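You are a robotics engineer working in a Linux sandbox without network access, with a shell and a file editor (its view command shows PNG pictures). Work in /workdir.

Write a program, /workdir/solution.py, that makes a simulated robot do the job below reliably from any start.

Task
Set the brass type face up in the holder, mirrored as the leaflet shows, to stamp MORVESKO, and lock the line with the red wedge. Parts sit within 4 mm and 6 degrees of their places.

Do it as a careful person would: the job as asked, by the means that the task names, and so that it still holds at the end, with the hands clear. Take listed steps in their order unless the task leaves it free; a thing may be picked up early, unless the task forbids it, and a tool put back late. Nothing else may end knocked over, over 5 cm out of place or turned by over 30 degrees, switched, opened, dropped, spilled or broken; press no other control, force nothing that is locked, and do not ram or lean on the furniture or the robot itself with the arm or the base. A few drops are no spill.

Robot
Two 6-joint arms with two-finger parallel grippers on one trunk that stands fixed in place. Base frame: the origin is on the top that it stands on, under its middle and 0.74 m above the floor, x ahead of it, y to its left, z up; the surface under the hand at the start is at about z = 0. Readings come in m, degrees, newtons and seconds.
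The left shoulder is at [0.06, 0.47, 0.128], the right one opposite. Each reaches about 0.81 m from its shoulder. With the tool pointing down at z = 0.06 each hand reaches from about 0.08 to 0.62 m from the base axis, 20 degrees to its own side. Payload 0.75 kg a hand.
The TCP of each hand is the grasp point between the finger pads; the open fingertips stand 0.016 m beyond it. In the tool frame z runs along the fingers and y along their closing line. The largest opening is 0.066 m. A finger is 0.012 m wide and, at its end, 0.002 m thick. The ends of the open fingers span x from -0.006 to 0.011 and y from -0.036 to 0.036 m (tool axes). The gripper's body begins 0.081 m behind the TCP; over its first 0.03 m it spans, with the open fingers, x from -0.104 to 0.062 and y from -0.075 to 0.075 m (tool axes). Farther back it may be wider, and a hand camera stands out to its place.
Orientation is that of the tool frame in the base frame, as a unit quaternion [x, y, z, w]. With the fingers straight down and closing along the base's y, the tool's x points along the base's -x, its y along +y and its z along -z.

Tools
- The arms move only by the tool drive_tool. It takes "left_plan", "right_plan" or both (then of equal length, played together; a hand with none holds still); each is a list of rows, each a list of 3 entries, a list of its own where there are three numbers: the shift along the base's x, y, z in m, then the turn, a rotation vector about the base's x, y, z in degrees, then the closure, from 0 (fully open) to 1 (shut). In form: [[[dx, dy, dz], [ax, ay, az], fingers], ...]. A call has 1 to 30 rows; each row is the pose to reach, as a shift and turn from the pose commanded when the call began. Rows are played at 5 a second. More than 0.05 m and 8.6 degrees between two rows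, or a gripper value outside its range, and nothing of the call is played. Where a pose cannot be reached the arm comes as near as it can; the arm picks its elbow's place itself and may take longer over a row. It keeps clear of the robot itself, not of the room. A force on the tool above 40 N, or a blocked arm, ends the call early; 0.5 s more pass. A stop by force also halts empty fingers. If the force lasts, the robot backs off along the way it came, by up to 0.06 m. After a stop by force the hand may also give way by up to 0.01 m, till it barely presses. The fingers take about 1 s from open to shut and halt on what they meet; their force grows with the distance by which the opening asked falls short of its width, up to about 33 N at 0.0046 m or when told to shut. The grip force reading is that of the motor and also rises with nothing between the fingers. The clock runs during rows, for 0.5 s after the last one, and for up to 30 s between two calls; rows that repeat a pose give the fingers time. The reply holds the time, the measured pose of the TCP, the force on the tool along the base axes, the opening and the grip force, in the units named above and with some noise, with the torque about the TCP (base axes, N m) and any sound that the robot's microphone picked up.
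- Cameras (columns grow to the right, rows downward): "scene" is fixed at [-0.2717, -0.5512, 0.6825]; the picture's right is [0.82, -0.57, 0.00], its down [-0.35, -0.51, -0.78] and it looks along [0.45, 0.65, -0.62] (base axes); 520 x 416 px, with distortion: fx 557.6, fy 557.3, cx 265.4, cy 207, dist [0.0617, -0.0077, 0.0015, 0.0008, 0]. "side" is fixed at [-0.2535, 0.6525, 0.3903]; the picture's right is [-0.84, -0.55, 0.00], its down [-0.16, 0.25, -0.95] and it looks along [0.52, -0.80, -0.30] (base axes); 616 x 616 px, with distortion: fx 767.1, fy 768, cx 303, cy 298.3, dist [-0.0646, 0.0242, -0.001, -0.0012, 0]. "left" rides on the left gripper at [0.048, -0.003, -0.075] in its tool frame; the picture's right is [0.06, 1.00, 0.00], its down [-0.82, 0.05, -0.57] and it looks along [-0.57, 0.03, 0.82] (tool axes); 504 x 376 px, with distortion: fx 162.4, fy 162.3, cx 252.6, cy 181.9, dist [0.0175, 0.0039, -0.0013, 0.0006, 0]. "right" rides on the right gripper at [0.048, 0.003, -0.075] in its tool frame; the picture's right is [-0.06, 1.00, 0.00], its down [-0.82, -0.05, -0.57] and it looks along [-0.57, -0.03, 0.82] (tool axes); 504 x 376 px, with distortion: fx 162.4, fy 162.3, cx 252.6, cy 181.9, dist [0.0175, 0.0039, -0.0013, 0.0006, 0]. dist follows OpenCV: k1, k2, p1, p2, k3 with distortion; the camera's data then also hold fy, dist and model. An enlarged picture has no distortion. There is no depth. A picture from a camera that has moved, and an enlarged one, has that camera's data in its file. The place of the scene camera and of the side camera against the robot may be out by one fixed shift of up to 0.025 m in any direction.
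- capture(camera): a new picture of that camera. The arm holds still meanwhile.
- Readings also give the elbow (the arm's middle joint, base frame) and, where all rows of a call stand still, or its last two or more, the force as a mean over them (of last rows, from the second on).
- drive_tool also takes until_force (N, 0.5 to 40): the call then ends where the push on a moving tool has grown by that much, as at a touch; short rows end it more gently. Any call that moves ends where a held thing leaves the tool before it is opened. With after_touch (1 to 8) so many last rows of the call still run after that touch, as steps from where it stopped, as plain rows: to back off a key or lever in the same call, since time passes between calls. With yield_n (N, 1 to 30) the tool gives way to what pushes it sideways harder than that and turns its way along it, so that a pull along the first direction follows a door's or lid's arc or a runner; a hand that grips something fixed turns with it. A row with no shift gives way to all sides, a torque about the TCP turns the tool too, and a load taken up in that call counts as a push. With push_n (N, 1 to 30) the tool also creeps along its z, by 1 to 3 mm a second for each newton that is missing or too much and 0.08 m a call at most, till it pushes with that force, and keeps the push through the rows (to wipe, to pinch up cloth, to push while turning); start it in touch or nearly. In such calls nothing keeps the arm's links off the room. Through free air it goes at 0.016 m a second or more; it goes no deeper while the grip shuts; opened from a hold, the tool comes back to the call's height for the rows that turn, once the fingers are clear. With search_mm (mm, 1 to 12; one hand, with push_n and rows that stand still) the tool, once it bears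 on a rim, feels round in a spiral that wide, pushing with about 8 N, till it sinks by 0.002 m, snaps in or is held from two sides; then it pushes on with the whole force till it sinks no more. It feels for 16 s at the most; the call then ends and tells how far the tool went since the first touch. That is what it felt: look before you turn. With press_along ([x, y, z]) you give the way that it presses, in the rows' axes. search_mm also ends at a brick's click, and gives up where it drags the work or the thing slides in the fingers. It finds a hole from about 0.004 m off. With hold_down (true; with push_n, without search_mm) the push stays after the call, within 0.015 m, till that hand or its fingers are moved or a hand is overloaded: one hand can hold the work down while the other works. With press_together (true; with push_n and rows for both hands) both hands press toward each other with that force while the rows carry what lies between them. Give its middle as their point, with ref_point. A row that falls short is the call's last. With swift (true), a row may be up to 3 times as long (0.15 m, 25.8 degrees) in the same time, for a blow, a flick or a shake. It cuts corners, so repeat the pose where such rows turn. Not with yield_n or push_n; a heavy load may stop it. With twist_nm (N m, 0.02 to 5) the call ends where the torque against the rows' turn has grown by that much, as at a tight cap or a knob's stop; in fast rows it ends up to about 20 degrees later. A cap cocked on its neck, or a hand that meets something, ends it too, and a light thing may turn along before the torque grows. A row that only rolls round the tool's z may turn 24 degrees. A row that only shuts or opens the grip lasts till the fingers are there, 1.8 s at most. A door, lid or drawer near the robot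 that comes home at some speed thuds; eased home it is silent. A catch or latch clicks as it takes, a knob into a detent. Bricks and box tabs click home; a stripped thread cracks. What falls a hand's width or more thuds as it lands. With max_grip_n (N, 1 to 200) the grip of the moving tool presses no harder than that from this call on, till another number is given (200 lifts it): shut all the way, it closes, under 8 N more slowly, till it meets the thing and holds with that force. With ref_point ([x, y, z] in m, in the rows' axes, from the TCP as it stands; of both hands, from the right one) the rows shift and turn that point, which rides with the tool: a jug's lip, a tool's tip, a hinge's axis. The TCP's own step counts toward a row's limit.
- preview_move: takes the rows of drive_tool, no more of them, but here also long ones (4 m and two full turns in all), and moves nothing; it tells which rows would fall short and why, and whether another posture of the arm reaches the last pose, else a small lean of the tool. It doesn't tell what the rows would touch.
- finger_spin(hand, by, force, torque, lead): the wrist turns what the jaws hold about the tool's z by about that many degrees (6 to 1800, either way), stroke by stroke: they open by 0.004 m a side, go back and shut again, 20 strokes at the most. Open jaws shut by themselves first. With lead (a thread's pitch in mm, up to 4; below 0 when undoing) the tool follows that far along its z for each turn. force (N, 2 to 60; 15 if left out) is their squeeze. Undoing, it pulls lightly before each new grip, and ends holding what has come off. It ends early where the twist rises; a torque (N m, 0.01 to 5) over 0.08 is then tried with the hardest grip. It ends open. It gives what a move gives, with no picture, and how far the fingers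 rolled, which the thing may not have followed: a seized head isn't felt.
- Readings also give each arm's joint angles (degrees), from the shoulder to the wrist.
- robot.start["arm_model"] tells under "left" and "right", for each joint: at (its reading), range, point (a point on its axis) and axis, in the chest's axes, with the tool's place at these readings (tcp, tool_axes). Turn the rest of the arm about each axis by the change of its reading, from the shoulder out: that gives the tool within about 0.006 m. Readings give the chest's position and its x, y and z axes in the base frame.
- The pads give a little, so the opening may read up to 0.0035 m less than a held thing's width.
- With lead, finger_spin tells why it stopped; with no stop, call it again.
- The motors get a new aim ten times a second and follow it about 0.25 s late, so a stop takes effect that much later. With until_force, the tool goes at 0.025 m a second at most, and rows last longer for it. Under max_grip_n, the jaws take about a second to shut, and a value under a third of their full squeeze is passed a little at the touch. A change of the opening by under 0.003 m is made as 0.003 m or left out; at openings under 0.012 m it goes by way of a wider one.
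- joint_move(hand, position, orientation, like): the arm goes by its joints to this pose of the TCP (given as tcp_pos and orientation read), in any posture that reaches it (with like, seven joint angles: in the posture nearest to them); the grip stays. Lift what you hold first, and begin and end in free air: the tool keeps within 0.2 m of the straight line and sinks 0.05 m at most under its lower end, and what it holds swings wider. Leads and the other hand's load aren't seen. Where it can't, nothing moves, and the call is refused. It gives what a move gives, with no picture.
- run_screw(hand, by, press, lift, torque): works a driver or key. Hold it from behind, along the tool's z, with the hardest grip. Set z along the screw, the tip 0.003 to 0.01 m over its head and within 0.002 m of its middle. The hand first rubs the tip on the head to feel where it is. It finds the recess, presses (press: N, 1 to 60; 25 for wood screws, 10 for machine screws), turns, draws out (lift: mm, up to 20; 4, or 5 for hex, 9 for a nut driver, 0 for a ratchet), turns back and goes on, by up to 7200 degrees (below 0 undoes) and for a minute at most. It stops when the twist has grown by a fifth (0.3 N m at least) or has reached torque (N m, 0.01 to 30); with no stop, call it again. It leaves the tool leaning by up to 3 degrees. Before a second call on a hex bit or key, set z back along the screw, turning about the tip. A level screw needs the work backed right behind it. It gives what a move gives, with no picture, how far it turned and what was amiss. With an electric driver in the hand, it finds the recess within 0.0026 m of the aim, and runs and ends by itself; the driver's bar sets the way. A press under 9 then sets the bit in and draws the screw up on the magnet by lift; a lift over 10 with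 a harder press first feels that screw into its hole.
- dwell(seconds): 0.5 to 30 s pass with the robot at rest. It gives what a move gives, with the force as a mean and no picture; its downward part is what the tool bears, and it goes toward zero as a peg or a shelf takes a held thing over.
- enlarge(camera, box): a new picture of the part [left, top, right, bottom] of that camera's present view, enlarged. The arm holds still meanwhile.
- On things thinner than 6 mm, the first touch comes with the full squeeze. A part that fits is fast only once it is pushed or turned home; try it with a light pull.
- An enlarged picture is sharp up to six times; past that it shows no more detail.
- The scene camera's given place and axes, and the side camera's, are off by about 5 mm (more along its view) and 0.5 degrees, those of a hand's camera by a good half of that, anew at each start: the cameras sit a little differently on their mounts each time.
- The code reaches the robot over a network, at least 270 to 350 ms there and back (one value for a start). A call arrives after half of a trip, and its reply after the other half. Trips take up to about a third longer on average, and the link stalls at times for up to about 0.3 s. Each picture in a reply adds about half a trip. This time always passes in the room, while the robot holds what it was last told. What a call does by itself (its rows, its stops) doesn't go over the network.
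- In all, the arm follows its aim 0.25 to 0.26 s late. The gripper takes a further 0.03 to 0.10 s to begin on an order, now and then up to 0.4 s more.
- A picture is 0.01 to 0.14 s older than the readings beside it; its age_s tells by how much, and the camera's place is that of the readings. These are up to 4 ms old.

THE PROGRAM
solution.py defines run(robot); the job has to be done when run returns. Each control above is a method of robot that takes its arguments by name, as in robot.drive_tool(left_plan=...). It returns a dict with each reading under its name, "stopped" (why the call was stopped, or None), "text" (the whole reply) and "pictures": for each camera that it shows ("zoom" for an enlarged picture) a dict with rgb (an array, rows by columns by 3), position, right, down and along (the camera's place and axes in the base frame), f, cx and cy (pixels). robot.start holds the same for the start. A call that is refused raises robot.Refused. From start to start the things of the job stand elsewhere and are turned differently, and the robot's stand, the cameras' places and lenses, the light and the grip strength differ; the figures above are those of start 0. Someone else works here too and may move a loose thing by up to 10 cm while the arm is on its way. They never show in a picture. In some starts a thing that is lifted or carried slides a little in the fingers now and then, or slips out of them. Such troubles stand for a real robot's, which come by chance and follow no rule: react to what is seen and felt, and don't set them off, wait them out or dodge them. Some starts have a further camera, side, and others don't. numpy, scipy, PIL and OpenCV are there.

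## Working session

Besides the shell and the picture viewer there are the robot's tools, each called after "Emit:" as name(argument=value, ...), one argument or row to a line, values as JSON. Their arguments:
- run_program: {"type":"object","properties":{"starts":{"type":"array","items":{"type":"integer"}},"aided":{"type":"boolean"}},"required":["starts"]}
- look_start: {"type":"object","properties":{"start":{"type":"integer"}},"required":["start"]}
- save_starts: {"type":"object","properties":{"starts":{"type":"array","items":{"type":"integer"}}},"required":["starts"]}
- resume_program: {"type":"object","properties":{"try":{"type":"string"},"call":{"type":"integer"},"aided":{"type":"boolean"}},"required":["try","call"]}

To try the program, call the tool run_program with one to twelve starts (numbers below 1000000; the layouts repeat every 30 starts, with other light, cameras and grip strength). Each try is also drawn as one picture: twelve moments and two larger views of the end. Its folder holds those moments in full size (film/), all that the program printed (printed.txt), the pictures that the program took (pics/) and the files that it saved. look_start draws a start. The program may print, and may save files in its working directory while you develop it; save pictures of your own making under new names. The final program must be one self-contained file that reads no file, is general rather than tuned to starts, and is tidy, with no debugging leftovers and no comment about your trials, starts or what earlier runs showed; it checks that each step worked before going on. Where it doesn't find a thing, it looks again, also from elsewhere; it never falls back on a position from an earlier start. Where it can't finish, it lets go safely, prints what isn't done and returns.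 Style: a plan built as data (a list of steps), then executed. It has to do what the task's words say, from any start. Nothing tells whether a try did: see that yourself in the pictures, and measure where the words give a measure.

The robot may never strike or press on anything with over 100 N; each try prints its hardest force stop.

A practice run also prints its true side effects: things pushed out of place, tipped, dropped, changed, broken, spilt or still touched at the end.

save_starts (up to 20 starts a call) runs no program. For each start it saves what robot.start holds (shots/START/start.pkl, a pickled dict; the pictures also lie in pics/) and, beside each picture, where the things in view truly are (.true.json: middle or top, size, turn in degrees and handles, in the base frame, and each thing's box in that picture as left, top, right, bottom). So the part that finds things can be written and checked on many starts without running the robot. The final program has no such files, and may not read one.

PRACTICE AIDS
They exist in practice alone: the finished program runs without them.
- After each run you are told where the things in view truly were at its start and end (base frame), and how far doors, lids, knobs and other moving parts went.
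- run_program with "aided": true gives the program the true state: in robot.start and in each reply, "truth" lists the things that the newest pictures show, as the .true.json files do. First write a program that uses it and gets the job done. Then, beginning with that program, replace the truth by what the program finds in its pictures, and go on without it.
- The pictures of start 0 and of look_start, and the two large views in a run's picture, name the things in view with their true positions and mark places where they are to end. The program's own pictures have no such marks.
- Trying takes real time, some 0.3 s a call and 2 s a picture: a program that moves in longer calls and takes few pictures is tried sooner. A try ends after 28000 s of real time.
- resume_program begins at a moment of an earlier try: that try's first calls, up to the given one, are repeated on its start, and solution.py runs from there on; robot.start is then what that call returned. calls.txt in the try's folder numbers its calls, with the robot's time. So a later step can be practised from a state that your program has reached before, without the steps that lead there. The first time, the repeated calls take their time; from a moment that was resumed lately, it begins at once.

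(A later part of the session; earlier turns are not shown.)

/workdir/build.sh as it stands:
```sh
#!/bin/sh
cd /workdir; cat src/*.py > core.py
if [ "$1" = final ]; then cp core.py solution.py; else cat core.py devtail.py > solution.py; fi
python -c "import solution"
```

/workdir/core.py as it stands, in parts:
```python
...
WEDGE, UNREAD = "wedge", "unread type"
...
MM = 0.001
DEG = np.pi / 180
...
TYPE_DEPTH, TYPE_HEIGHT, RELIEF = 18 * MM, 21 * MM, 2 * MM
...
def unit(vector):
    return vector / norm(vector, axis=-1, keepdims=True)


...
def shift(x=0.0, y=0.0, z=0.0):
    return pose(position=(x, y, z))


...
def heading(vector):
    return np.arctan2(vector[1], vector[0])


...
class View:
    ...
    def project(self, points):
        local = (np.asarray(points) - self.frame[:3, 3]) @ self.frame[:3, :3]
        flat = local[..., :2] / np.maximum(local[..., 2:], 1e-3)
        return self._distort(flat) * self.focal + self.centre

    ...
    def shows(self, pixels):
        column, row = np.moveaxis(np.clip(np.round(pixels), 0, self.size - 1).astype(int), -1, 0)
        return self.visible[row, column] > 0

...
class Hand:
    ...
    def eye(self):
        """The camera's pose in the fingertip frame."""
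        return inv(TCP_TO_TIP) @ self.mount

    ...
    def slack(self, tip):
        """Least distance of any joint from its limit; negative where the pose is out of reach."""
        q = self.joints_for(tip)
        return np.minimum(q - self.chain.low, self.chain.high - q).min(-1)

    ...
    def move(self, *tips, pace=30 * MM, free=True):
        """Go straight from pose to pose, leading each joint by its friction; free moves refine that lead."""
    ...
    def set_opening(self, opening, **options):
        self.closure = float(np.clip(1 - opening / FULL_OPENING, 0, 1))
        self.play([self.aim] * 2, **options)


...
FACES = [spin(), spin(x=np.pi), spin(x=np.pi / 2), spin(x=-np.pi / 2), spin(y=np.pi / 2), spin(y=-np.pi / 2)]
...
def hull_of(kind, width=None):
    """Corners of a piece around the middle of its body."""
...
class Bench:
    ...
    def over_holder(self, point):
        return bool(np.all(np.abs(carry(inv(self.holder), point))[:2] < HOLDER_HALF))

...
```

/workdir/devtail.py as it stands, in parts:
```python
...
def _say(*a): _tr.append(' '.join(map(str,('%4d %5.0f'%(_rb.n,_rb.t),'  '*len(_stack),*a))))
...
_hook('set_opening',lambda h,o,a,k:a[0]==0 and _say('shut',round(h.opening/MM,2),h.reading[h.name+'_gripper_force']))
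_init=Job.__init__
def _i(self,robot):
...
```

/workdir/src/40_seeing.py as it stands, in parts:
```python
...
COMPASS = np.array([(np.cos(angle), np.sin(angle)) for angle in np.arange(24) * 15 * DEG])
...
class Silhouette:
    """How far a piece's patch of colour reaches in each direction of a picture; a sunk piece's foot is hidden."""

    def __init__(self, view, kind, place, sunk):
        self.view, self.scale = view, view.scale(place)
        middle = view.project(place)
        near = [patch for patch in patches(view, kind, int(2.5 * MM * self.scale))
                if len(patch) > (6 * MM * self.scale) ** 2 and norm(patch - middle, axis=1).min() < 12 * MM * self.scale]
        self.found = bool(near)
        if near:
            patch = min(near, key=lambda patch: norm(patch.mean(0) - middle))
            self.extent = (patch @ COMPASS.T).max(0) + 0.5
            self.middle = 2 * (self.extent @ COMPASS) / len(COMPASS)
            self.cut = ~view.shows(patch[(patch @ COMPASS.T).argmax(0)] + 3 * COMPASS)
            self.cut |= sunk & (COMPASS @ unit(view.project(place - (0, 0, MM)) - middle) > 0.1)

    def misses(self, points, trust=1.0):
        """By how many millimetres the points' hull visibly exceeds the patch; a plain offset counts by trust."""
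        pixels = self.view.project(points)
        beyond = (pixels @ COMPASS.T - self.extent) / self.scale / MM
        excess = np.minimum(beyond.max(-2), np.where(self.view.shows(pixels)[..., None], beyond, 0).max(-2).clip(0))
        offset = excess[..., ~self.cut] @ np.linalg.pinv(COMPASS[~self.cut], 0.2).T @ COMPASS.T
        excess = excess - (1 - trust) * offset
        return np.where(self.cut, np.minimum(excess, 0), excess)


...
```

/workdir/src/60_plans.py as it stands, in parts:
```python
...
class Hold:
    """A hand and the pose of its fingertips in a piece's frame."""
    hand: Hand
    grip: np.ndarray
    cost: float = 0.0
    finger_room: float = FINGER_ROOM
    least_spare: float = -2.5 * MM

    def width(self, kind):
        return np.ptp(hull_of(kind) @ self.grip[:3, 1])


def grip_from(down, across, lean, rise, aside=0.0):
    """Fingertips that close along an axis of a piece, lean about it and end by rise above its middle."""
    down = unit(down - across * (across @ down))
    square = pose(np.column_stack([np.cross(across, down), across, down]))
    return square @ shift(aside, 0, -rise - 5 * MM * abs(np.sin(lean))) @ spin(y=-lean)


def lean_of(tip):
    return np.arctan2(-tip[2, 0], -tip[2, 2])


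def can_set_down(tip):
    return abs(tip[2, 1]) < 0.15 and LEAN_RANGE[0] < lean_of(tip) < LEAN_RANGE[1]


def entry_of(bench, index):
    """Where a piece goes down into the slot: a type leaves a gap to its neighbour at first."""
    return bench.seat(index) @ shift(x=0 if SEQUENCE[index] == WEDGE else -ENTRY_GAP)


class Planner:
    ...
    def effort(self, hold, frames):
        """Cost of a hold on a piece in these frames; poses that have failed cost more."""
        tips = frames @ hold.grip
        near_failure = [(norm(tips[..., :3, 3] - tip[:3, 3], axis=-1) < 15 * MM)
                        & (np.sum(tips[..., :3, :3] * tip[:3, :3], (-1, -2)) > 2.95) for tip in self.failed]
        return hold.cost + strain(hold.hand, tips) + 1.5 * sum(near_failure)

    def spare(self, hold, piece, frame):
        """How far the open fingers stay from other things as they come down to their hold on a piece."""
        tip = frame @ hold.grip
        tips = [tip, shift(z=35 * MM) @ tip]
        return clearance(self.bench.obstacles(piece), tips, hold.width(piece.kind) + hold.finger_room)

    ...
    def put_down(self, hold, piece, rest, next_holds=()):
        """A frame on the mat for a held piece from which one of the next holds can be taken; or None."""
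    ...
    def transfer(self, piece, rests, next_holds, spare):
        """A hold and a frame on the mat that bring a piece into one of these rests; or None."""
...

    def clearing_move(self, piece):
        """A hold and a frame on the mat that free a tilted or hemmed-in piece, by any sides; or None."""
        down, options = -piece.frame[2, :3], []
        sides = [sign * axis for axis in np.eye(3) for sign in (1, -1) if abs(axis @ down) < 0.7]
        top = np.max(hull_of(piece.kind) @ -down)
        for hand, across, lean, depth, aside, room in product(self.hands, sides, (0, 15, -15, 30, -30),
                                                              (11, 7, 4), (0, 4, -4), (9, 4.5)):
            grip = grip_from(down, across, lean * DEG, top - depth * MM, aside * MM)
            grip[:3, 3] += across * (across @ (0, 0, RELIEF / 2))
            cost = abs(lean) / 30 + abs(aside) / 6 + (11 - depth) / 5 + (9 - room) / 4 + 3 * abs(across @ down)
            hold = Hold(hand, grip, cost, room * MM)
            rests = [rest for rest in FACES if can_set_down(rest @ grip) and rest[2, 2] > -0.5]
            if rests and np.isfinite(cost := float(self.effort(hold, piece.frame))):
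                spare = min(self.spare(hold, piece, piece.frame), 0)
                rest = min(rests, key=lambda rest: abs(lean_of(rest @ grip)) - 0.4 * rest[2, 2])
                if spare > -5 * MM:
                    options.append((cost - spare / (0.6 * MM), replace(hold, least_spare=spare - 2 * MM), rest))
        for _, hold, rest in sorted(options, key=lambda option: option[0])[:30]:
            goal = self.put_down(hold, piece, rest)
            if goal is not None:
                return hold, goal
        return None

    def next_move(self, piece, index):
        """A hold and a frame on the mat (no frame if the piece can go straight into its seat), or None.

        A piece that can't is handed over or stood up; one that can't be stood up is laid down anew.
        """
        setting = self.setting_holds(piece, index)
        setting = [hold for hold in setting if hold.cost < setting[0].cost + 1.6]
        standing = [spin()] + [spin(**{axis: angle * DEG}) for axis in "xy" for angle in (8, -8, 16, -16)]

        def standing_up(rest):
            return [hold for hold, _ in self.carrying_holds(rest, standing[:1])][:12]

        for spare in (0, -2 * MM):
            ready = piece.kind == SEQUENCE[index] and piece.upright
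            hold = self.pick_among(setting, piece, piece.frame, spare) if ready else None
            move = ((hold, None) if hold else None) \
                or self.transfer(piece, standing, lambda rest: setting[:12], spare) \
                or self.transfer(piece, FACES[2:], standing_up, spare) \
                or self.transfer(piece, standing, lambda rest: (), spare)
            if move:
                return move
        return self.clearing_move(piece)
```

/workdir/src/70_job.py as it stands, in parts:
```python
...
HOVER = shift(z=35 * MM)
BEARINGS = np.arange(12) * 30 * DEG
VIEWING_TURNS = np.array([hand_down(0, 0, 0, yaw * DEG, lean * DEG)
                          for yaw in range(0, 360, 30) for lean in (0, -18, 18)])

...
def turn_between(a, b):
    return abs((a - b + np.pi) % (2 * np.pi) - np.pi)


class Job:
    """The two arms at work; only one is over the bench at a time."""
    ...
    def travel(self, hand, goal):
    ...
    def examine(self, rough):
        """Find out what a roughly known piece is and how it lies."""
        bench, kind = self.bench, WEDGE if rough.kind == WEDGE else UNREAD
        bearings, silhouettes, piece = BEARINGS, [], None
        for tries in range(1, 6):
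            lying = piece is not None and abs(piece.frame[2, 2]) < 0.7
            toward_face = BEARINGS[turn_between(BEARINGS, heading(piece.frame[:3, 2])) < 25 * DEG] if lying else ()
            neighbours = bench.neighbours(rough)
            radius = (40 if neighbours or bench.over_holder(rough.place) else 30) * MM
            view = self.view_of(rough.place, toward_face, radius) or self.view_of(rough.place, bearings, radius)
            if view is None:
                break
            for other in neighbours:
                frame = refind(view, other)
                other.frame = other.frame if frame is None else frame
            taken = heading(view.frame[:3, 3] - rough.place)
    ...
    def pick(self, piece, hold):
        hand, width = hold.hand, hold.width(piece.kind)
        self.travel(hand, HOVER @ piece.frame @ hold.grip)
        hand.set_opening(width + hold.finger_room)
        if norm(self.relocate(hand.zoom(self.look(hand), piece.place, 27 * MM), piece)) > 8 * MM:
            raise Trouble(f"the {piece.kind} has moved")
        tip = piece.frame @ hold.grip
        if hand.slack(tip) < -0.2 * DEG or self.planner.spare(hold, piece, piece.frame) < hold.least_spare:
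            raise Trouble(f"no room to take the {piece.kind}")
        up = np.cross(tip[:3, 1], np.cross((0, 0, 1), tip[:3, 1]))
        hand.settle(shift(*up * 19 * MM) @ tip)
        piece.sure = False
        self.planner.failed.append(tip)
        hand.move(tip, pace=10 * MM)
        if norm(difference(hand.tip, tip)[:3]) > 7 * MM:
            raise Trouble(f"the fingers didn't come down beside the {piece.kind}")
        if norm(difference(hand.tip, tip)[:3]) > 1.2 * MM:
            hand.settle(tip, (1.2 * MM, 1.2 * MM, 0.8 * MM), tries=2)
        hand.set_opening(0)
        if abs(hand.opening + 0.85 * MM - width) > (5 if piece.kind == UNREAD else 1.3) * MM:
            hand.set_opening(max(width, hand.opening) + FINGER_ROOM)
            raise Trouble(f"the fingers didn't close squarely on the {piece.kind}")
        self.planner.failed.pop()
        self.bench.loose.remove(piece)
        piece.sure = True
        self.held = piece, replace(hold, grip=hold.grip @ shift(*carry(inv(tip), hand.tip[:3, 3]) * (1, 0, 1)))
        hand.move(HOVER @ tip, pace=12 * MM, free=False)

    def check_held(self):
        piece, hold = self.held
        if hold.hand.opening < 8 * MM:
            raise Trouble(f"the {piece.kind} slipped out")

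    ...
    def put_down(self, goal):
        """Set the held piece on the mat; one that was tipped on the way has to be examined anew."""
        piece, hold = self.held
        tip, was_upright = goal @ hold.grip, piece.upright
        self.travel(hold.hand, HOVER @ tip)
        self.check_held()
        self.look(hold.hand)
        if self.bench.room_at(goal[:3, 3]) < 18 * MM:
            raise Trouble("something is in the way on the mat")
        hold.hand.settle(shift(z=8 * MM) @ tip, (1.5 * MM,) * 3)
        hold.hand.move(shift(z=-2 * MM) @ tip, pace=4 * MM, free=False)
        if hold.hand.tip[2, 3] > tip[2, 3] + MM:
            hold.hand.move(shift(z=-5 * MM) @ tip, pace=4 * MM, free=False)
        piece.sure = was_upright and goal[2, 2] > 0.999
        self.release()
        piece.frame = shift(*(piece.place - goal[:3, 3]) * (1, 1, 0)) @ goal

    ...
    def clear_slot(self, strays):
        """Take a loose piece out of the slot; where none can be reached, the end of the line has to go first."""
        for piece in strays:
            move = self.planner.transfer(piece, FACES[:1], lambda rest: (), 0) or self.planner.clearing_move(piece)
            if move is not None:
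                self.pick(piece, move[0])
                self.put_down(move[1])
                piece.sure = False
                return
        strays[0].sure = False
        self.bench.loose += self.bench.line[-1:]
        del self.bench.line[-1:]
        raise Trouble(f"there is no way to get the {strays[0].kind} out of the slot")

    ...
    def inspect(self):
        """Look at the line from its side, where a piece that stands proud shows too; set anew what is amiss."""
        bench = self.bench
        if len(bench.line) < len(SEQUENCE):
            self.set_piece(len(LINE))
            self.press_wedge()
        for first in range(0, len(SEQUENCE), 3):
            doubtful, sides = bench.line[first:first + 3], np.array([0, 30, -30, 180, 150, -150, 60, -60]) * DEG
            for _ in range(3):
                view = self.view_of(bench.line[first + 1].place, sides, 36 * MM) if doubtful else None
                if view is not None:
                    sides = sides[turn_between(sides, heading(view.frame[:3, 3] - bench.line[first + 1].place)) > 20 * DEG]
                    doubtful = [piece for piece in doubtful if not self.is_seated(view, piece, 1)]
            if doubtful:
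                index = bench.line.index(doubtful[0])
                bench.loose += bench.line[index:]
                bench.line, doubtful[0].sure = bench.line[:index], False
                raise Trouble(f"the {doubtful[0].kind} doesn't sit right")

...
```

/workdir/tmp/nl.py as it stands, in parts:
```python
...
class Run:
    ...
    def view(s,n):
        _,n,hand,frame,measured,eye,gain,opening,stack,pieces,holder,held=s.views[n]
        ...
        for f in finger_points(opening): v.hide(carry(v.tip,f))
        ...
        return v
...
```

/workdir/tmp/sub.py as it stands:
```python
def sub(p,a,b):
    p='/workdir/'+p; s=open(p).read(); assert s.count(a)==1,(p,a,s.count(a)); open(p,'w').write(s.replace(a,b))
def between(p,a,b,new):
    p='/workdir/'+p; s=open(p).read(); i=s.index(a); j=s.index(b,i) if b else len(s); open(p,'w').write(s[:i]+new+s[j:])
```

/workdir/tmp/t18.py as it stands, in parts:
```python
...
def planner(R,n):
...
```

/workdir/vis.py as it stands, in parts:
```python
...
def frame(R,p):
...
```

View /workdir/tmp/m1.png

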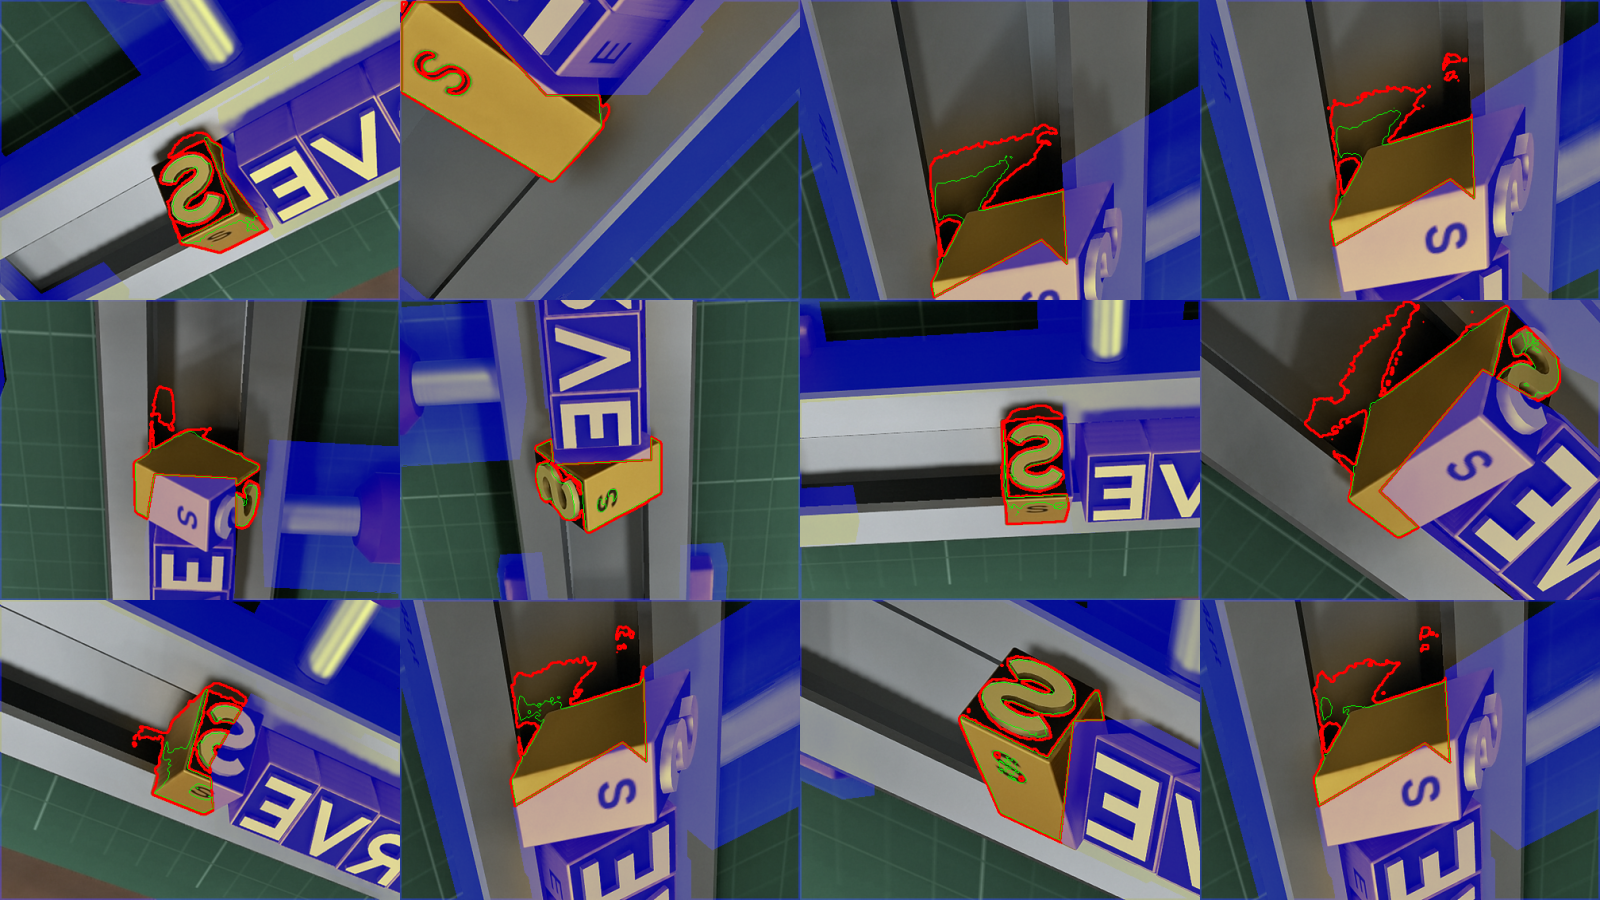

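```bash
cd /workdir/tmp; python - <<'EOF'
from sub import *
p='src/40_seeing.py'
sub(p,'''    """How far a piece's patch of colour reaches in each direction of a picture; a sunk piece's foot is hidden."""
''','''    """How far a piece's patch of colour reaches in each direction of a picture.

    The foot of a piece that is sunk in the slot tells nothing: it is hidden, or mirrored in the steel.
    """
''')
sub(p,'''            self.cut = ~view.shows(patch[(patch @ COMPASS.T).argmax(0)] + 3 * COMPASS)
            self.cut |= sunk & (COMPASS @ unit(view.project(place - (0, 0, MM)) - middle) > 0.1)
''','''            self.foot = sunk & (COMPASS @ unit(view.project(place - (0, 0, MM)) - middle) > 0.1)
            self.cut = self.foot | ~view.shows(patch[(patch @ COMPASS.T).argmax(0)] + 3 * COMPASS)
''')
sub(p,"        return np.where(self.cut, np.minimum(excess, 0), excess)","        return np.where(self.cut, np.minimum(excess, 0), excess) * ~self.foot")
EOF
cd ..; ./build.sh; cd tmp; cat >> t18.py <<'EOF'
  R=Run('014_start22'); J,b=planner(R,458); c=np.array((0.278,-0.065,0.04))
  for n in R.views:
      if n>455 and R.calls[n][2]=='enlarge': print(n,int(heading(R.views[n][3][:3,3]-c)/DEG),end='; ')
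EOF
python t18.py
```

```text
014_start21 [228, 231, 235, 239] 4 [ 226.15 -171.09   20.74] ('R', array([ 226.39, -170.99,   19.45]), array([-0.17, -0.98,  0.  ]))
right cost 0.0 across [0. 0. 1.] tipz [-0. -0. -1.] tip [ 226.22 -171.97   15.9 ] room 9.0 w 23.0 spare 2.3 goal [291.    31.    19.45] [1. 0. 0.]
1.4 s
014_start22 [458, 462, 467, 471] 4 [275.76 -59.89  32.24] ('unread type', array([277.69, -64.58,  33.03]), array([-0.18,  0.98, -0.03]))
right cost 3.7 across [1. 0. 0.] tipz [ 0.38  0.08 -0.92] tip [274.71 -65.17  40.26] room 4.5 w 16.5 spare -1.7 goal [357. -25.  21.] [ 0. -1.  0.]
1.4 s
014_start22 [500, 506, 509, 512] 4 [277.18 -63.06  35.67] ('unread type', array([277.53, -65.59,  39.17]), array([ 0.78, -0.01,  0.62]))
right cost 1.4 across [1. 0. 0.] tipz [ 0.  0. -1.] tip [277.53 -65.62  48.76] room 9.0 w 16.5 spare 0.8 goal [357. -25.  21.] [ 0. -1.  0.]
1.0 s
014_start22 [515, 519, 522, 525] 4 [275.72 -61.44  32.98] ('unread type', array([276.75, -67.96,  36.74]), array([-0.07,  1.  , -0.03]))
right cost 3.2 across [0. 0. 1.] tipz [-0.5  -0.06 -0.87] tip [280.65 -66.32  47.63] room 9.0 w 23.0 spare -1.0 goal [357.   -25.    20.25] [1. 0. 0.]
1.0 s
014_start22 [564, 568, 571, 574] 4 [275.79 -61.16  33.37] ('unread type', array([276.54, -67.11,  36.99]), array([-0.06,  1.  , -0.01]))
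right cost 3.1 across [0. 0. 1.] tipz [-0.5  -0.04 -0.87] tip [280.47 -65.75  47.5 ] room 9.0 w 23.0 spare -1.4 goal [357. -25.  21.] [ 0. -1.  0.]
0.9 s
014_start22 [612, 615, 618, 622] 4 [276.46 -62.07  34.38] ('unread type', array([276.82, -66.84,  36.41]), array([0.41, 0.65, 0.64]))
right cost 0.4 across [ 0. -1.  0.] tipz [-0.12  0.06 -0.99] tip [277.2  -67.03  39.54] room 9.0 w 18.0 spare 0.2 goal [357.  -25.   22.5] [0. 0. 1.]
1.1 s
458 -28; 462 -126; 467 114; 471 118; 474 41; 478 -48; 500 88; 506 -91; 509 4; 512 93; 515 30; 519 119; 522 -59; 525 120; 549 90; 555 -91; 558 5; 561 92; 564 28; 568 120; 571 -59; 574 119; 596 89; 602 -90; 605 5; 608 94; 612 30; 615 120; 618 -60; 622 90; 647 89; 652 -90; 655 4; 659 0; 
```

```bash
cd /workdir/tmp; python - <<'EOF'
from sub import *
p='src/60_plans.py'
sub(p,'''    """A hand and the pose of its fingertips in a piece's frame."""''','''    """A hand and the pose of its fingertips in a piece's frame; a rough hold only serves to get the piece clear."""''')
sub(p,"    least_spare: float = -2.5 * MM\n","    rough: bool = False\n")
between(p,"    def clearing_move","    def next_move",'''    def clearing_move(self, piece):
        """A hold and a frame on the mat that free a tilted or hemmed-in piece, by any sides; or None."""
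        down, options = -piece.frame[2, :3], []
        sides = [sign * axis for axis in np.eye(3) for sign in (1, -1) if abs(axis @ down) < 0.7]
        top = np.max(hull_of(piece.kind) @ -down)
        shapes = product(sides, (0, 15, -15, 30, -30), (11, 7, 4), (0, 4, -4), (18, 9, 4.5))
        for hand, (across, lean, depth, aside, room) in product(self.hands, shapes):
            grip = shift(z=across[2] ** 2 * RELIEF / 2) @ grip_from(down, across, lean * DEG, top - depth * MM, aside * MM)
            cost = abs(lean) / 30 + abs(aside) / 6 + (11 - depth) / 5 + 8 / room + 3 * abs(across @ down)
            hold = Hold(hand, grip, cost, room * MM, rough=True)
            rests = [rest for rest in FACES if can_set_down(rest @ grip) and rest[2, 2] > -0.5]
            if rests and np.isfinite(cost := float(self.effort(hold, piece.frame))):
                overlap = max(-self.spare(hold, piece, piece.frame), 0)
                rest = min(rests, key=lambda rest: abs(lean_of(rest @ grip)) - 0.4 * rest[2, 2])
                if overlap < 4.5 * MM:
                    options.append((cost + overlap / (0.6 * MM), hold, rest))
        for _, hold, rest in sorted(options, key=lambda option: option[0])[:30]:
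            goal = self.put_down(hold, piece, rest)
            if goal is not None:
                return hold, goal
        return None

''')
p='src/70_job.py'
sub(p,'''        if hand.slack(tip) < -0.2 * DEG or self.planner.spare(hold, piece, piece.frame) < hold.least_spare:''',
'''        overlap = -self.planner.spare(hold, piece, piece.frame)
        if hand.slack(tip) < -0.2 * DEG or overlap > (6 if hold.rough else 2.5) * MM:''')
sub(p,'''        if abs(hand.opening + 0.85 * MM - width) > (5 if piece.kind == UNREAD else 1.3) * MM:
''','''        tolerance = 12 if hold.rough else 4 if piece.kind == UNREAD else 1.3
        if hand.opening < 8 * MM or abs(hand.opening + 0.85 * MM - width) > tolerance * MM:
''')
sub(p,"        piece.sure = was_upright and goal[2, 2] > 0.999\n","        piece.sure = was_upright and goal[2, 2] > 0.999 and not hold.rough\n")
sub(p,"        bearings, silhouettes, piece = BEARINGS, [], None\n","        bearings, silhouettes, piece = ACROSS_LINE if bench.over_holder(rough.place) else BEARINGS, [], None\n")
sub(p,"            toward_face = BEARINGS[turn_between(BEARINGS, heading(piece.frame[:3, 2])) < 25 * DEG] if lying else ()\n","            toward_face = BEARINGS[turn_between(BEARINGS, heading(piece.frame[:3, 2])) < 25 * DEG] if lying else ()\n")
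sub(p,"BEARINGS = np.arange(12) * 30 * DEG\n","BEARINGS = np.arange(12) * 30 * DEG\nACROSS_LINE = np.array([0, 25, -25, 50, -50, 180, 155, -155, 130, -130]) * DEG\n")
sub(p,"bench.line[first:first + 3], np.array([0, 30, -30, 180, 150, -150, 60, -60]) * DEG","bench.line[first:first + 3], ACROSS_LINE")
sub(p,'''            move = self.planner.transfer(piece, FACES[:1], lambda rest: (), 0) or self.planner.clearing_move(piece)
            if move is not None:
                self.pick(piece, move[0])
                self.put_down(move[1])
                piece.sure = False
                return
''','''            move = self.planner.clearing_move(piece)
            if move is not None:
                self.pick(piece, move[0])
                return self.put_down(move[1])
''')
p='devtail.py'
sub(p,"_init=Job.__init__",'''INJECT=0
_rng=None
_enter=Job.enter_slot
def _drop(self,index,aside):
    global _rng
    if INJECT:
        _rng=_rng or np.random.default_rng(int(abs(self.bench.holder[0,3])*1e7))
        _drop.done=getattr(_drop,'done',set())
        if index not in _drop.done and len(_drop.done)<INJECT and index>0 and _rng.random()<0.55:
            _drop.done.add(index); piece,hold=self.held
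            off=_rng.uniform((-24,-22,0),(24,10,15))*MM
            self.travel(hold.hand,shift(*off)@HOVER@entry_of(self.bench,index)@hold.grip)
            hold.hand.move(shift(*off)@HOVER@entry_of(self.bench,index)@hold.grip)
            _say('INJECT drop',off/MM)
            hold.hand.set_opening(30*MM); hold.hand.set_opening(0); self.check_held()
    return _enter(self,index,aside)
Job.enter_slot=_drop
_init=Job.__init__''')
EOF
cd ..; sed -i 's/^INJECT=0/INJECT=3/' devtail.py; ./build.sh; cd tmp; python t18.py | cut -c1-220 | head -9
```

```text
014_start21 [228, 231, 235, 239] 4 [ 226.15 -171.09   20.74] ('R', array([ 226.39, -170.99,   19.45]), array([-0.17, -0.98,  0.  ]))
right cost 0.4 across [0. 0. 1.] tipz [-0. -0. -1.] tip [ 226.22 -171.97   15.9 ] room 18.0 w 23.0 spare 2.7 goal [291.    31.    19.45] [1. 0. 0.]
2.1 s
014_start22 [458, 462, 467, 471] 4 [275.76 -59.89  32.24] ('unread type', array([277.69, -64.58,  33.03]), array([-0.18,  0.98, -0.03]))
right cost 4.3 across [1. 0. 0.] tipz [ 0.38  0.08 -0.92] tip [274.71 -65.17  40.26] room 4.5 w 16.5 spare -1.7 goal [357. -25.  21.] [ 0. -1.  0.]
2.1 s
014_start22 [500, 506, 509, 512] 4 [277.18 -63.06  35.67] ('unread type', array([277.53, -65.59,  39.17]), array([ 0.78, -0.01,  0.62]))
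right cost 1.9 across [1. 0. 0.] tipz [ 0.  0. -1.] tip [277.53 -65.62  48.76] room 18.0 w 16.5 spare 0.8 goal [357. -25.  21.] [ 0. -1.  0.]
1.5 s
```

```bash
cd /workdir; grep -n "^INJECT" solution.py; python -c "import solution" && echo ok
```

```text
2073:INJECT=3
ok
```

Emit:
run_program(
  starts=[21,22,25,26,27,29,3,5],
  aided=true,
)

```text
start 21: the program ran to its end; ended at 1690 s after 1084 calls; force stops 0; side effects: none; picture: runs/015_start21/film.png
truly, at the start (base frame, m): brass type middle [0.233, 0.262, 0.024], turned -7.0 degrees; brass type middle [0.198, 0.206, 0.024], turned 166.0 degrees; brass type middle [0.276, -0.206, 0.024], turned -166.0 degrees; brass type middle [0.172, -0.326, 0.024], turned 162.0 degrees; brass type middle [0.326, 0.136, 0.024], turned -19.0 degrees; brass type middle [0.343, -0.254, 0.024], turned 168.0 degrees; brass type middle [0.276, -0.165, 0.024], turned -159.0 degrees; brass type middle [0.381, -0.048, 0.024], turned 6.0 degrees; locking wedge middle [0.189, -0.28, 0.022], turned 8.0 degrees; foil type holder middle [0.274, -0.028, 0.024], turned -90.0 degrees; foil type board middle [0.276, -0.028, 0.01], turned -90.0 degrees; spare type middle [0.218, -0.168, 0.024], turned -90.0 degrees; foil type leaflet middle [0.563, 0.006, 0.133], turned -91.0 degrees; spare type middle [0.218, 0.164, 0.024], turned -90.0 degrees; spare type middle [0.288, 0.216, 0.024], turned -90.0 degrees
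truly, at the end (base frame, m): brass type middle [0.222, -0.094, 0.036], turned -90.0 degrees; brass type middle [0.221, 0.016, 0.036], turned -90.0 degrees; brass type middle [0.222, -0.059, 0.036], turned -90.0 degrees; brass type middle [0.221, -0.044, 0.036], turned -90.0 degrees; brass type middle [0.221, -0.029, 0.036], turned -90.0 degrees; brass type middle [0.221, -0.016, 0.036], turned -90.0 degrees; brass type middle [0.221, -0.001, 0.036], turned -90.0 degrees; brass type middle [0.222, -0.076, 0.036], turned -90.0 degrees; locking wedge middle [0.221, 0.035, 0.034], turned 90.0 degrees; spare type middle [0.288, 0.216, 0.024], turned -90.0 degrees; spare type middle [0.218, 0.164, 0.024], turned -90.0 degrees; spare type middle [0.218, -0.168, 0.024], turned -90.0 degrees; beeswax tin middle [0.606, 0.532, 0.025], turned -75.0 degrees; waxed thread cone middle [0.616, -0.608, 0.064], turned 40.0 degrees
troubles 9 time 1690 origin [234.8 364.8] calls 1084 real 1644 cpu 70

start 22: the program ran to its end; ended at 1371 s after 858 calls; force stops 0; side effects: none; picture: runs/015_start22/film.png
truly, at the start (base frame, m): brass type middle [0.287, 0.072, 0.024], turned -145.0 degrees; brass type middle [0.34, 0.235, 0.024], turned 86.0 degrees; brass type middle [0.422, -0.286, 0.024], turned -74.0 degrees; brass type middle [0.279, -0.288, 0.024], turned -70.0 degrees; brass type middle [0.4, 0.09, 0.024], turned -179.0 degrees; brass type middle [0.223, -0.198, 0.024], turned 61.0 degrees; brass type middle [0.423, -0.083, 0.024], turned 161.0 degrees; brass type middle [0.366, -0.198, 0.024], turned 31.0 degrees; locking wedge middle [0.437, -0.331, 0.022], turned -40.0 degrees; spare type middle [0.268, 0.114, 0.024], turned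 -90.0 degrees; spare type middle [0.338, 0.166, 0.024], turned -90.0 degrees; foil type holder middle [0.324, -0.078, 0.024], turned -90.0 degrees; foil type board middle [0.326, -0.078, 0.01], turned -90.0 degrees; foil type leaflet middle [0.569, -0.039, 0.133], turned -90.0 degrees; spare type middle [0.268, -0.218, 0.024], turned -90.0 degrees
truly, at the end (base frame, m): brass type middle [0.271, -0.143, 0.036], turned -90.0 degrees; brass type middle [0.271, -0.125, 0.036], turned -90.0 degrees; brass type middle [0.271, -0.109, 0.036], turned -90.0 degrees; brass type middle [0.271, -0.094, 0.036], turned -90.0 degrees; brass type middle [0.271, -0.079, 0.036], turned -90.0 degrees; brass type middle [0.272, -0.065, 0.036], turned -90.0 degrees; brass type middle [0.271, -0.05, 0.036], turned -90.0 degrees; brass type middle [0.271, -0.034, 0.036], turned -90.0 degrees; locking wedge middle [0.271, -0.014, 0.034], turned -90.0 degrees; spare type middle [0.268, -0.218, 0.024], turned -90.0 degrees; spare type middle [0.338, 0.166, 0.024], turned -90.0 degrees; spare type middle [0.268, 0.114, 0.024], turned -90.0 degrees; foil type holder middle [0.324, -0.078, 0.024], turned -90.0 degrees; foil type board middle [0.326, -0.078, 0.01], turned -90.0 degrees; beeswax tin middle [0.656, 0.482, 0.025], turned -75.0 degrees
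troubles 5 time 1371 origin [250.9 358.4] calls 858 real 1226 cpu 40

start 25: the program ran to its end; ended at 1644 s after 998 calls; force stops 0; side effects: none; picture: runs/015_start25/film.png
truly, at the start (base frame, m): brass type middle [0.157, 0.122, 0.024], turned 112.0 degrees; brass type middle [0.234, 0.266, 0.024], turned 174.0 degrees; brass type middle [0.35, -0.112, 0.024], turned 150.0 degrees; brass type middle [0.174, -0.285, 0.024], turned 144.0 degrees; brass type middle [0.371, 0.188, 0.024], turned -173.0 degrees; brass type middle [0.276, -0.313, 0.024], turned 28.0 degrees; brass type middle [0.262, 0.203, 0.024], turned 163.0 degrees; brass type middle [0.37, -0.149, 0.024], turned -165.0 degrees; locking wedge middle [0.358, -0.283, 0.022], turned -135.0 degrees; spare type middle [0.288, 0.266, 0.024], turned -90.0 degrees; spare type middle [0.218, 0.214, 0.024], turned -90.0 degrees; spare type middle [0.218, -0.118, 0.024], turned -90.0 degrees; foil type leaflet middle [0.533, 0.018, 0.133], turned -84.0 degrees; foil type board middle [0.276, 0.022, 0.01], turned -90.0 degrees; foil type holder middle [0.274, 0.022, 0.024], turned -90.0 degrees
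truly, at the end (base frame, m): brass type middle [0.221, -0.043, 0.036], turned -90.0 degrees; brass type middle [0.222, 0.066, 0.036], turned -90.0 degrees; brass type middle [0.222, -0.009, 0.036], turned -90.0 degrees; brass type middle [0.221, 0.006, 0.036], turned -90.0 degrees; brass type middle [0.221, 0.021, 0.036], turned -90.0 degrees; brass type middle [0.222, 0.035, 0.036], turned -90.0 degrees; brass type middle [0.222, 0.05, 0.036], turned -90.0 degrees; brass type middle [0.221, -0.025, 0.036], turned -90.0 degrees; locking wedge middle [0.222, 0.085, 0.034], turned -90.0 degrees; spare type middle [0.288, 0.266, 0.024], turned -90.0 degrees; spare type middle [0.218, 0.214, 0.024], turned -90.0 degrees; spare type middle [0.218, -0.118, 0.024], turned -90.0 degrees; waxed thread cone middle [0.616, -0.558, 0.064], turned 40.0 degrees
troubles 5 time 1644 origin [251.3 371.2] calls 998 real 1553 cpu 65

start 26: the program ran to its end; ended at 1220 s after 798 calls; force stops 0; side effects: none; picture: runs/015_start26/film.png
truly, at the start (base frame, m): brass type middle [0.394, 0.272, 0.024], turned 141.0 degrees; brass type middle [0.241, 0.137, 0.024], turned -136.0 degrees; brass type middle [0.432, 0.046, 0.024], turned -59.0 degrees; brass type middle [0.182, -0.185, 0.009], turned 80.0 degrees; brass type middle [0.38, 0.146, 0.024], turned -93.0 degrees; brass type middle [0.303, -0.207, 0.024], turned -24.0 degrees; brass type middle [0.386, 0.219, 0.024], turned -171.0 degrees; brass type middle [0.43, -0.19, 0.024], turned -25.0 degrees; locking wedge middle [0.247, -0.267, 0.022], turned 17.0 degrees; foil type holder middle [0.324, 0.022, 0.024], turned -90.0 degrees; spare type middle [0.268, -0.118, 0.024], turned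 -90.0 degrees; foil type board middle [0.326, 0.022, 0.01], turned -90.0 degrees; spare type middle [0.338, 0.266, 0.024], turned -90.0 degrees; spare type middle [0.268, 0.214, 0.024], turned -90.0 degrees; foil type leaflet middle [0.6, 0.11, 0.133], turned -92.0 degrees
truly, at the end (base frame, m): brass type middle [0.272, -0.044, 0.036], turned -90.0 degrees; brass type middle [0.272, 0.066, 0.036], turned -90.0 degrees; brass type middle [0.271, -0.01, 0.036], turned -90.0 degrees; brass type middle [0.271, 0.006, 0.036], turned -90.0 degrees; brass type middle [0.272, 0.021, 0.036], turned -90.0 degrees; brass type middle [0.272, 0.034, 0.036], turned -90.0 degrees; brass type middle [0.272, 0.049, 0.036], turned -90.0 degrees; brass type middle [0.271, -0.026, 0.036], turned -90.0 degrees; locking wedge middle [0.272, 0.084, 0.034], turned -90.0 degrees; spare type middle [0.338, 0.266, 0.024], turned -90.0 degrees; spare type middle [0.268, 0.214, 0.024], turned -90.0 degrees; spare type middle [0.268, -0.118, 0.024], turned -90.0 degrees; waxed thread cone middle [0.666, -0.558, 0.064], turned 40.0 degrees
troubles 3 time 1220 origin [252.2 369.3] calls 798 real 1146 cpu 41

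start 27: the program ran to its end; ended at 1405 s after 845 calls; force stops 0; side effects: none; picture: runs/015_start27/film.png
truly, at the start (base frame, m): brass type middle [0.332, 0.201, 0.024], turned -20.0 degrees; brass type middle [0.202, 0.296, 0.024], turned 65.0 degrees; brass type middle [0.366, -0.153, 0.024], turned 156.0 degrees; brass type middle [0.261, -0.27, 0.024], turned -14.0 degrees; brass type middle [0.373, -0.075, 0.024], turned -119.0 degrees; brass type middle [0.354, -0.329, 0.024], turned -169.0 degrees; brass type middle [0.287, 0.171, 0.024], turned 1.0 degrees; brass type middle [0.386, -0.023, 0.024], turned 113.0 degrees; locking wedge middle [0.178, -0.305, 0.022], turned -118.0 degrees; spare type middle [0.288, 0.216, 0.024], turned -90.0 degrees; spare type middle [0.218, 0.164, 0.024], turned -90.0 degrees; foil type leaflet middle [0.538, 0.038, 0.133], turned -83.0 degrees; foil type holder middle [0.274, -0.028, 0.024], turned -90.0 degrees; spare type middle [0.218, -0.168, 0.024], turned -90.0 degrees; foil type board middle [0.276, -0.028, 0.01], turned -90.0 degrees
truly, at the end (base frame, m): brass type middle [0.221, -0.093, 0.036], turned -90.0 degrees; brass type middle [0.221, 0.016, 0.036], turned -90.0 degrees; brass type middle [0.221, -0.059, 0.036], turned -90.0 degrees; brass type middle [0.221, -0.044, 0.036], turned -90.0 degrees; brass type middle [0.221, -0.029, 0.036], turned -90.0 degrees; brass type middle [0.222, -0.015, 0.036], turned -90.0 degrees; brass type middle [0.221, 0.0, 0.036], turned -90.0 degrees; brass type middle [0.221, -0.075, 0.036], turned -90.0 degrees; locking wedge middle [0.222, 0.036, 0.034], turned 90.0 degrees; spare type middle [0.288, 0.216, 0.024], turned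 -90.0 degrees; spare type middle [0.218, -0.168, 0.024], turned -90.0 degrees; spare type middle [0.218, 0.164, 0.024], turned -90.0 degrees; beeswax tin middle [0.606, 0.532, 0.025], turned -75.0 degrees; waxed thread cone middle [0.616, -0.608, 0.064], turned 40.0 degrees
troubles 3 time 1405 origin [295.4 312.6] calls 845 real 1355 cpu 45

start 29: the program ran to its end; ended at 1732 s after 1070 calls; force stops 0; side effects: none; picture: runs/015_start29/film.png
truly, at the start (base frame, m): brass type middle [0.329, 0.24, 0.024], turned 54.0 degrees; brass type middle [0.301, 0.051, 0.024], turned -131.0 degrees; brass type middle [0.432, -0.229, 0.024], turned -103.0 degrees; brass type middle [0.178, -0.242, 0.009], turned 83.0 degrees; brass type middle [0.434, 0.114, 0.024], turned 114.0 degrees; brass type middle [0.397, -0.3, 0.024], turned -108.0 degrees; brass type middle [0.426, 0.074, 0.024], turned -173.0 degrees; brass type middle [0.423, -0.048, 0.024], turned 135.0 degrees; locking wedge middle [0.324, -0.41, 0.022], turned -99.0 degrees; spare type middle [0.268, 0.114, 0.024], turned -90.0 degrees; spare type middle [0.338, 0.166, 0.024], turned -90.0 degrees; spare type middle [0.268, -0.218, 0.024], turned -90.0 degrees; foil type holder middle [0.324, -0.078, 0.024], turned -90.0 degrees; foil type board middle [0.326, -0.078, 0.01], turned -90.0 degrees; foil type leaflet middle [0.605, -0.054, 0.133], turned -88.0 degrees
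truly, at the end (base frame, m): brass type middle [0.271, -0.143, 0.036], turned -90.0 degrees; brass type middle [0.271, -0.125, 0.036], turned -90.0 degrees; brass type middle [0.271, -0.109, 0.036], turned -90.0 degrees; brass type middle [0.271, -0.093, 0.036], turned -90.0 degrees; brass type middle [0.271, -0.079, 0.036], turned -90.0 degrees; brass type middle [0.271, -0.065, 0.036], turned -90.0 degrees; brass type middle [0.271, -0.05, 0.036], turned -90.0 degrees; brass type middle [0.271, -0.034, 0.036], turned -90.0 degrees; locking wedge middle [0.271, -0.014, 0.034], turned 90.0 degrees; spare type middle [0.268, -0.218, 0.024], turned -90.0 degrees; spare type middle [0.338, 0.166, 0.024], turned -90.0 degrees; spare type middle [0.268, 0.114, 0.024], turned -90.0 degrees; foil type holder middle [0.324, -0.078, 0.024], turned -90.0 degrees; beeswax tin middle [0.656, 0.482, 0.025], turned -75.0 degrees; foil type board middle [0.326, -0.078, 0.01], turned -90.0 degrees
troubles 4 time 1732 origin [290.6 369.9] calls 1070 real 1544 cpu 52

start 3: the program ran to its end; ended at 1434 s after 898 calls; force stops 0; side effects: none; picture: runs/015_start3/film.png
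truly, at the start (base frame, m): brass type middle [0.279, 0.142, 0.024], turned 146.0 degrees; brass type middle [0.218, 0.242, 0.024], turned -45.0 degrees; brass type middle [0.427, -0.017, 0.024], turned -39.0 degrees; brass type middle [0.329, -0.229, 0.024], turned -112.0 degrees; brass type middle [0.333, 0.18, 0.024], turned -105.0 degrees; brass type middle [0.208, -0.083, 0.024], turned -111.0 degrees; brass type middle [0.375, 0.197, 0.024], turned 88.0 degrees; brass type middle [0.373, -0.184, 0.024], turned -13.0 degrees; locking wedge middle [0.236, -0.295, 0.022], turned 61.0 degrees; spare type middle [0.268, -0.118, 0.024], turned -90.0 degrees; foil type holder middle [0.324, 0.022, 0.024], turned -90.0 degrees; foil type board middle [0.326, 0.022, 0.01], turned -90.0 degrees; spare type middle [0.268, 0.214, 0.024], turned -90.0 degrees; spare type middle [0.338, 0.266, 0.024], turned -90.0 degrees; foil type leaflet middle [0.587, 0.095, 0.133], turned -90.0 degrees
truly, at the end (base frame, m): brass type middle [0.272, -0.044, 0.036], turned -90.0 degrees; brass type middle [0.272, 0.066, 0.036], turned -90.0 degrees; brass type middle [0.272, -0.009, 0.036], turned -90.0 degrees; brass type middle [0.272, 0.006, 0.036], turned -90.0 degrees; brass type middle [0.272, 0.021, 0.036], turned -90.0 degrees; brass type middle [0.271, 0.035, 0.036], turned -90.0 degrees; brass type middle [0.272, 0.049, 0.036], turned -90.0 degrees; brass type middle [0.272, -0.025, 0.036], turned -90.0 degrees; locking wedge middle [0.271, 0.084, 0.034], turned 90.0 degrees; spare type middle [0.338, 0.266, 0.024], turned -90.0 degrees; spare type middle [0.268, 0.214, 0.024], turned -90.0 degrees; spare type middle [0.268, -0.118, 0.024], turned -90.0 degrees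; waxed thread cone middle [0.666, -0.558, 0.064], turned 40.0 degrees
troubles 3 time 1433 origin [245.4 366.4] calls 898 real 1327 cpu 51

start 5: the program ran to its end; ended at 2116 s after 1279 calls; force stops 0; side effects: none; picture: runs/015_start5/film.png
truly, at the start (base frame, m): brass type middle [0.384, 0.202, 0.024], turned -122.0 degrees; brass type middle [0.248, 0.224, 0.024], turned -123.0 degrees; brass type middle [0.427, -0.141, 0.024], turned 3.0 degrees; brass type middle [0.232, -0.362, 0.024], turned 101.0 degrees; brass type middle [0.422, 0.016, 0.024], turned -116.0 degrees; brass type middle [0.391, -0.352, 0.024], turned 143.0 degrees; brass type middle [0.412, 0.073, 0.024], turned -17.0 degrees; brass type middle [0.382, -0.257, 0.024], turned -37.0 degrees; locking wedge middle [0.4, -0.314, 0.022], turned -158.0 degrees; spare type middle [0.338, 0.166, 0.024], turned -90.0 degrees; spare type middle [0.268, 0.114, 0.024], turned -90.0 degrees; spare type middle [0.268, -0.218, 0.024], turned -90.0 degrees; foil type holder middle [0.324, -0.078, 0.024], turned -90.0 degrees; foil type board middle [0.326, -0.078, 0.01], turned -90.0 degrees; foil type leaflet middle [0.579, -0.023, 0.133], turned -92.0 degrees
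truly, at the end (base frame, m): brass type middle [0.271, -0.143, 0.036], turned -90.0 degrees; brass type middle [0.271, -0.034, 0.036], turned -90.0 degrees; brass type middle [0.271, -0.109, 0.036], turned -90.0 degrees; brass type middle [0.271, -0.093, 0.036], turned -90.0 degrees; brass type middle [0.271, -0.079, 0.036], turned -90.0 degrees; brass type middle [0.271, -0.065, 0.036], turned 90.0 degrees; brass type middle [0.271, -0.05, 0.036], turned -90.0 degrees; brass type middle [0.271, -0.125, 0.036], turned -90.0 degrees; locking wedge middle [0.271, -0.014, 0.034], turned 90.0 degrees; spare type middle [0.268, -0.218, 0.024], turned -90.0 degrees; spare type middle [0.338, 0.166, 0.024], turned -90.0 degrees; spare type middle [0.268, 0.114, 0.024], turned -90.0 degrees; beeswax tin middle [0.656, 0.482, 0.025], turned -75.0 degrees; foil type holder middle [0.324, -0.078, 0.024], turned -90.0 degrees; foil type board middle [0.326, -0.078, 0.01], turned -90.0 degrees
troubles 12 time 2116 origin [279.8 361.3] calls 1279 real 1940 cpu 98
```

```bash
cd /workdir; sed -n '/Done: set the E/,/Done: set the S/p' runs/015_start5/trace.txt | grep -v "refind\|moved\|settle\|look \|fit_holder" | cut -c1-170 | head -80
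```

```text
 660  1084  Done: set the E
 660  1084    find_label S[ 375.2 -352.8   22.5] y143
 666  1094      relocate -> [1.  1.5 0. ]
 666  1094      bears_label False
 666  1094    pick S[ 376.2 -351.3   22.5] y143 right g[0.  0.  3.5]
 671  1104      relocate -> [-1.6 -0.5  0. ]
 674  1109      shut 16.9 24.9
 675  1111    insert 5
 681  1127      INJECT drop [  2.9 -15.6   4. ]
 683  1131      shut 0.0 19.6
 683  1131      TROUBLE the S slipped out
 683  1131  recover 
 697  1152        replace S?[250.8 -58.1  40.7] y0 unread[254.9 -69.6  42.2] y33 z[2.1 5.5 8.1]
 708  1176        replace unread?[239.6 -87.4  40. ] y0 None
 720  1194        replace unread?[226.2 -63.3  22. ] y0 None
 727  1202        replace unread?[ 288.1 -110.9   22. ] y0 None
 733  1208        replace unread?[259.9 -39.7  40. ] y0 None
 739  1215        replace unread?[295.5 -43.5  22. ] y0 None
 757  1245    pick unread[254.9 -69.6  42.2] y33 z[2.1 5.5 8.1] left g[-2.3  0.   3.6]
 762  1259      relocate -> [14.2 -6.5 -0. ]
 762  1259  recover 
 782  1295    pick unread[269.1 -76.1  42.2] y66 z[-1.2  5.8  8.1] left g[ 0.  -1.5  4.1]
 788  1311      relocate -> [ -4.1 -10.    0. ]
 788  1311  recover 
 808  1345    pick unread[265.  -86.1  42.2] y39 z[1.6 5.7 8.1] right g[ 0.  -2.8  7.8]
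 813  1359        TROUBLE the unread type is not where it was
 813  1359  recover 
 825  1376        replace unread?[273.3 -91.6  42.2] y0 None
 834  1389        replace unread?[240.1 -88.   40. ] y0 None
 843  1402        replace unread?[241.4 -75.7  40. ] y0 None
 856  1419        replace unread?[232.6 -71.9  22. ] y0 None
 865  1430        replace unread?[269.  -66.3  43. ] y0 unread[259.9 -70.1  30.6] y-171 z[ 7.1 -3.1 -6.3]
 876  1446        replace unread?[230.2 -71.5  22. ] y0 None
 884  1456        replace unread?[298.  -99.9  22. ] y0 None
 893  1468        replace unread?[273.5 -60.5  40. ] y0 None
 899  1475        replace unread?[286.3 -58.5  22. ] y0 None
 906  1485        replace unread?[ 213.1 -101.9   22. ] y0 None
 920  1514        replace unread?[265.  -82.9  60. ] y0 unread[256.6 -76.4  57.8] y-88
 938  1545    pick unread[256.6 -76.4  57.8] y-88 right g[ 0.  -0.1  2. ]
 944  1563      relocate -> [ -5.6 -15.2   0. ]
 944  1563  recover 
 964  1597    pick unread[251.  -91.6  57.8] y-96 right g[ 0.  -0.1  2. ]
 970  1614      relocate -> [-9.4 -7.1  0. ]
 970  1614  recover 
 989  1648    pick unread[241.6 -98.7  57.8] y-100 right g[ 0.  -0.1  2. ]
 995  1665        TROUBLE the unread type is not where it was
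 995  1665  recover 
1004  1676        replace unread?[241.6 -98.7  57.8] y-100 None
1013  1689        replace unread?[239.5 -68.5  40. ] y0 None
1020  1697        replace unread?[ 291.3 -109.8   22. ] y0 None
1027  1706        replace unread?[268.9 -89.6  40. ] y0 None
1036  1716        replace unread?[271.3 -59.9  40. ] y0 None
1054  1746    pick unread[259.9 -70.1  30.6] y-171 z[ 7.1 -3.1 -6.3] left g[-8.4  0.  -7.3]
1059  1757        TROUBLE the unread type is not where it was
1059  1757  recover 
1069  1773        replace unread?[259.9 -70.1  30.6] y-171 z[ 7.1 -3.1 -6.3] None
1086  1799        replace unread?[ 274.9 -101.6   22. ] y0 None
1093  1807        replace unread?[270.4 -91.3  40. ] y0 None
1104  1830        replace unread?[257.5 -71.5  60. ] y0 S[257.  -76.   58.2] y91
1110  1840        replace unread?[217.2 -92.8  22. ] y0 None
1110  1840    find_label S[257.  -76.   58.2] y91
1113  1843      relocate -> [ 0.  -0.6  0. ]
1116  1847      relocate -> [ 0.1 -0.  -0. ]
1119  1850      relocate -> [-0.1  0.6 -0. ]
1123  1860      relocate -> [-0.1  0.   0. ]
1123  1860    pick S[256.9 -76.   58.2] y91 right g[0.  0.  3.5]
1127  1865      relocate -> [0.1 0.1 0. ]
1132  1873      shut 16.9 25.3
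1133  1875    insert 5
1146  1897  Done: set the S
```

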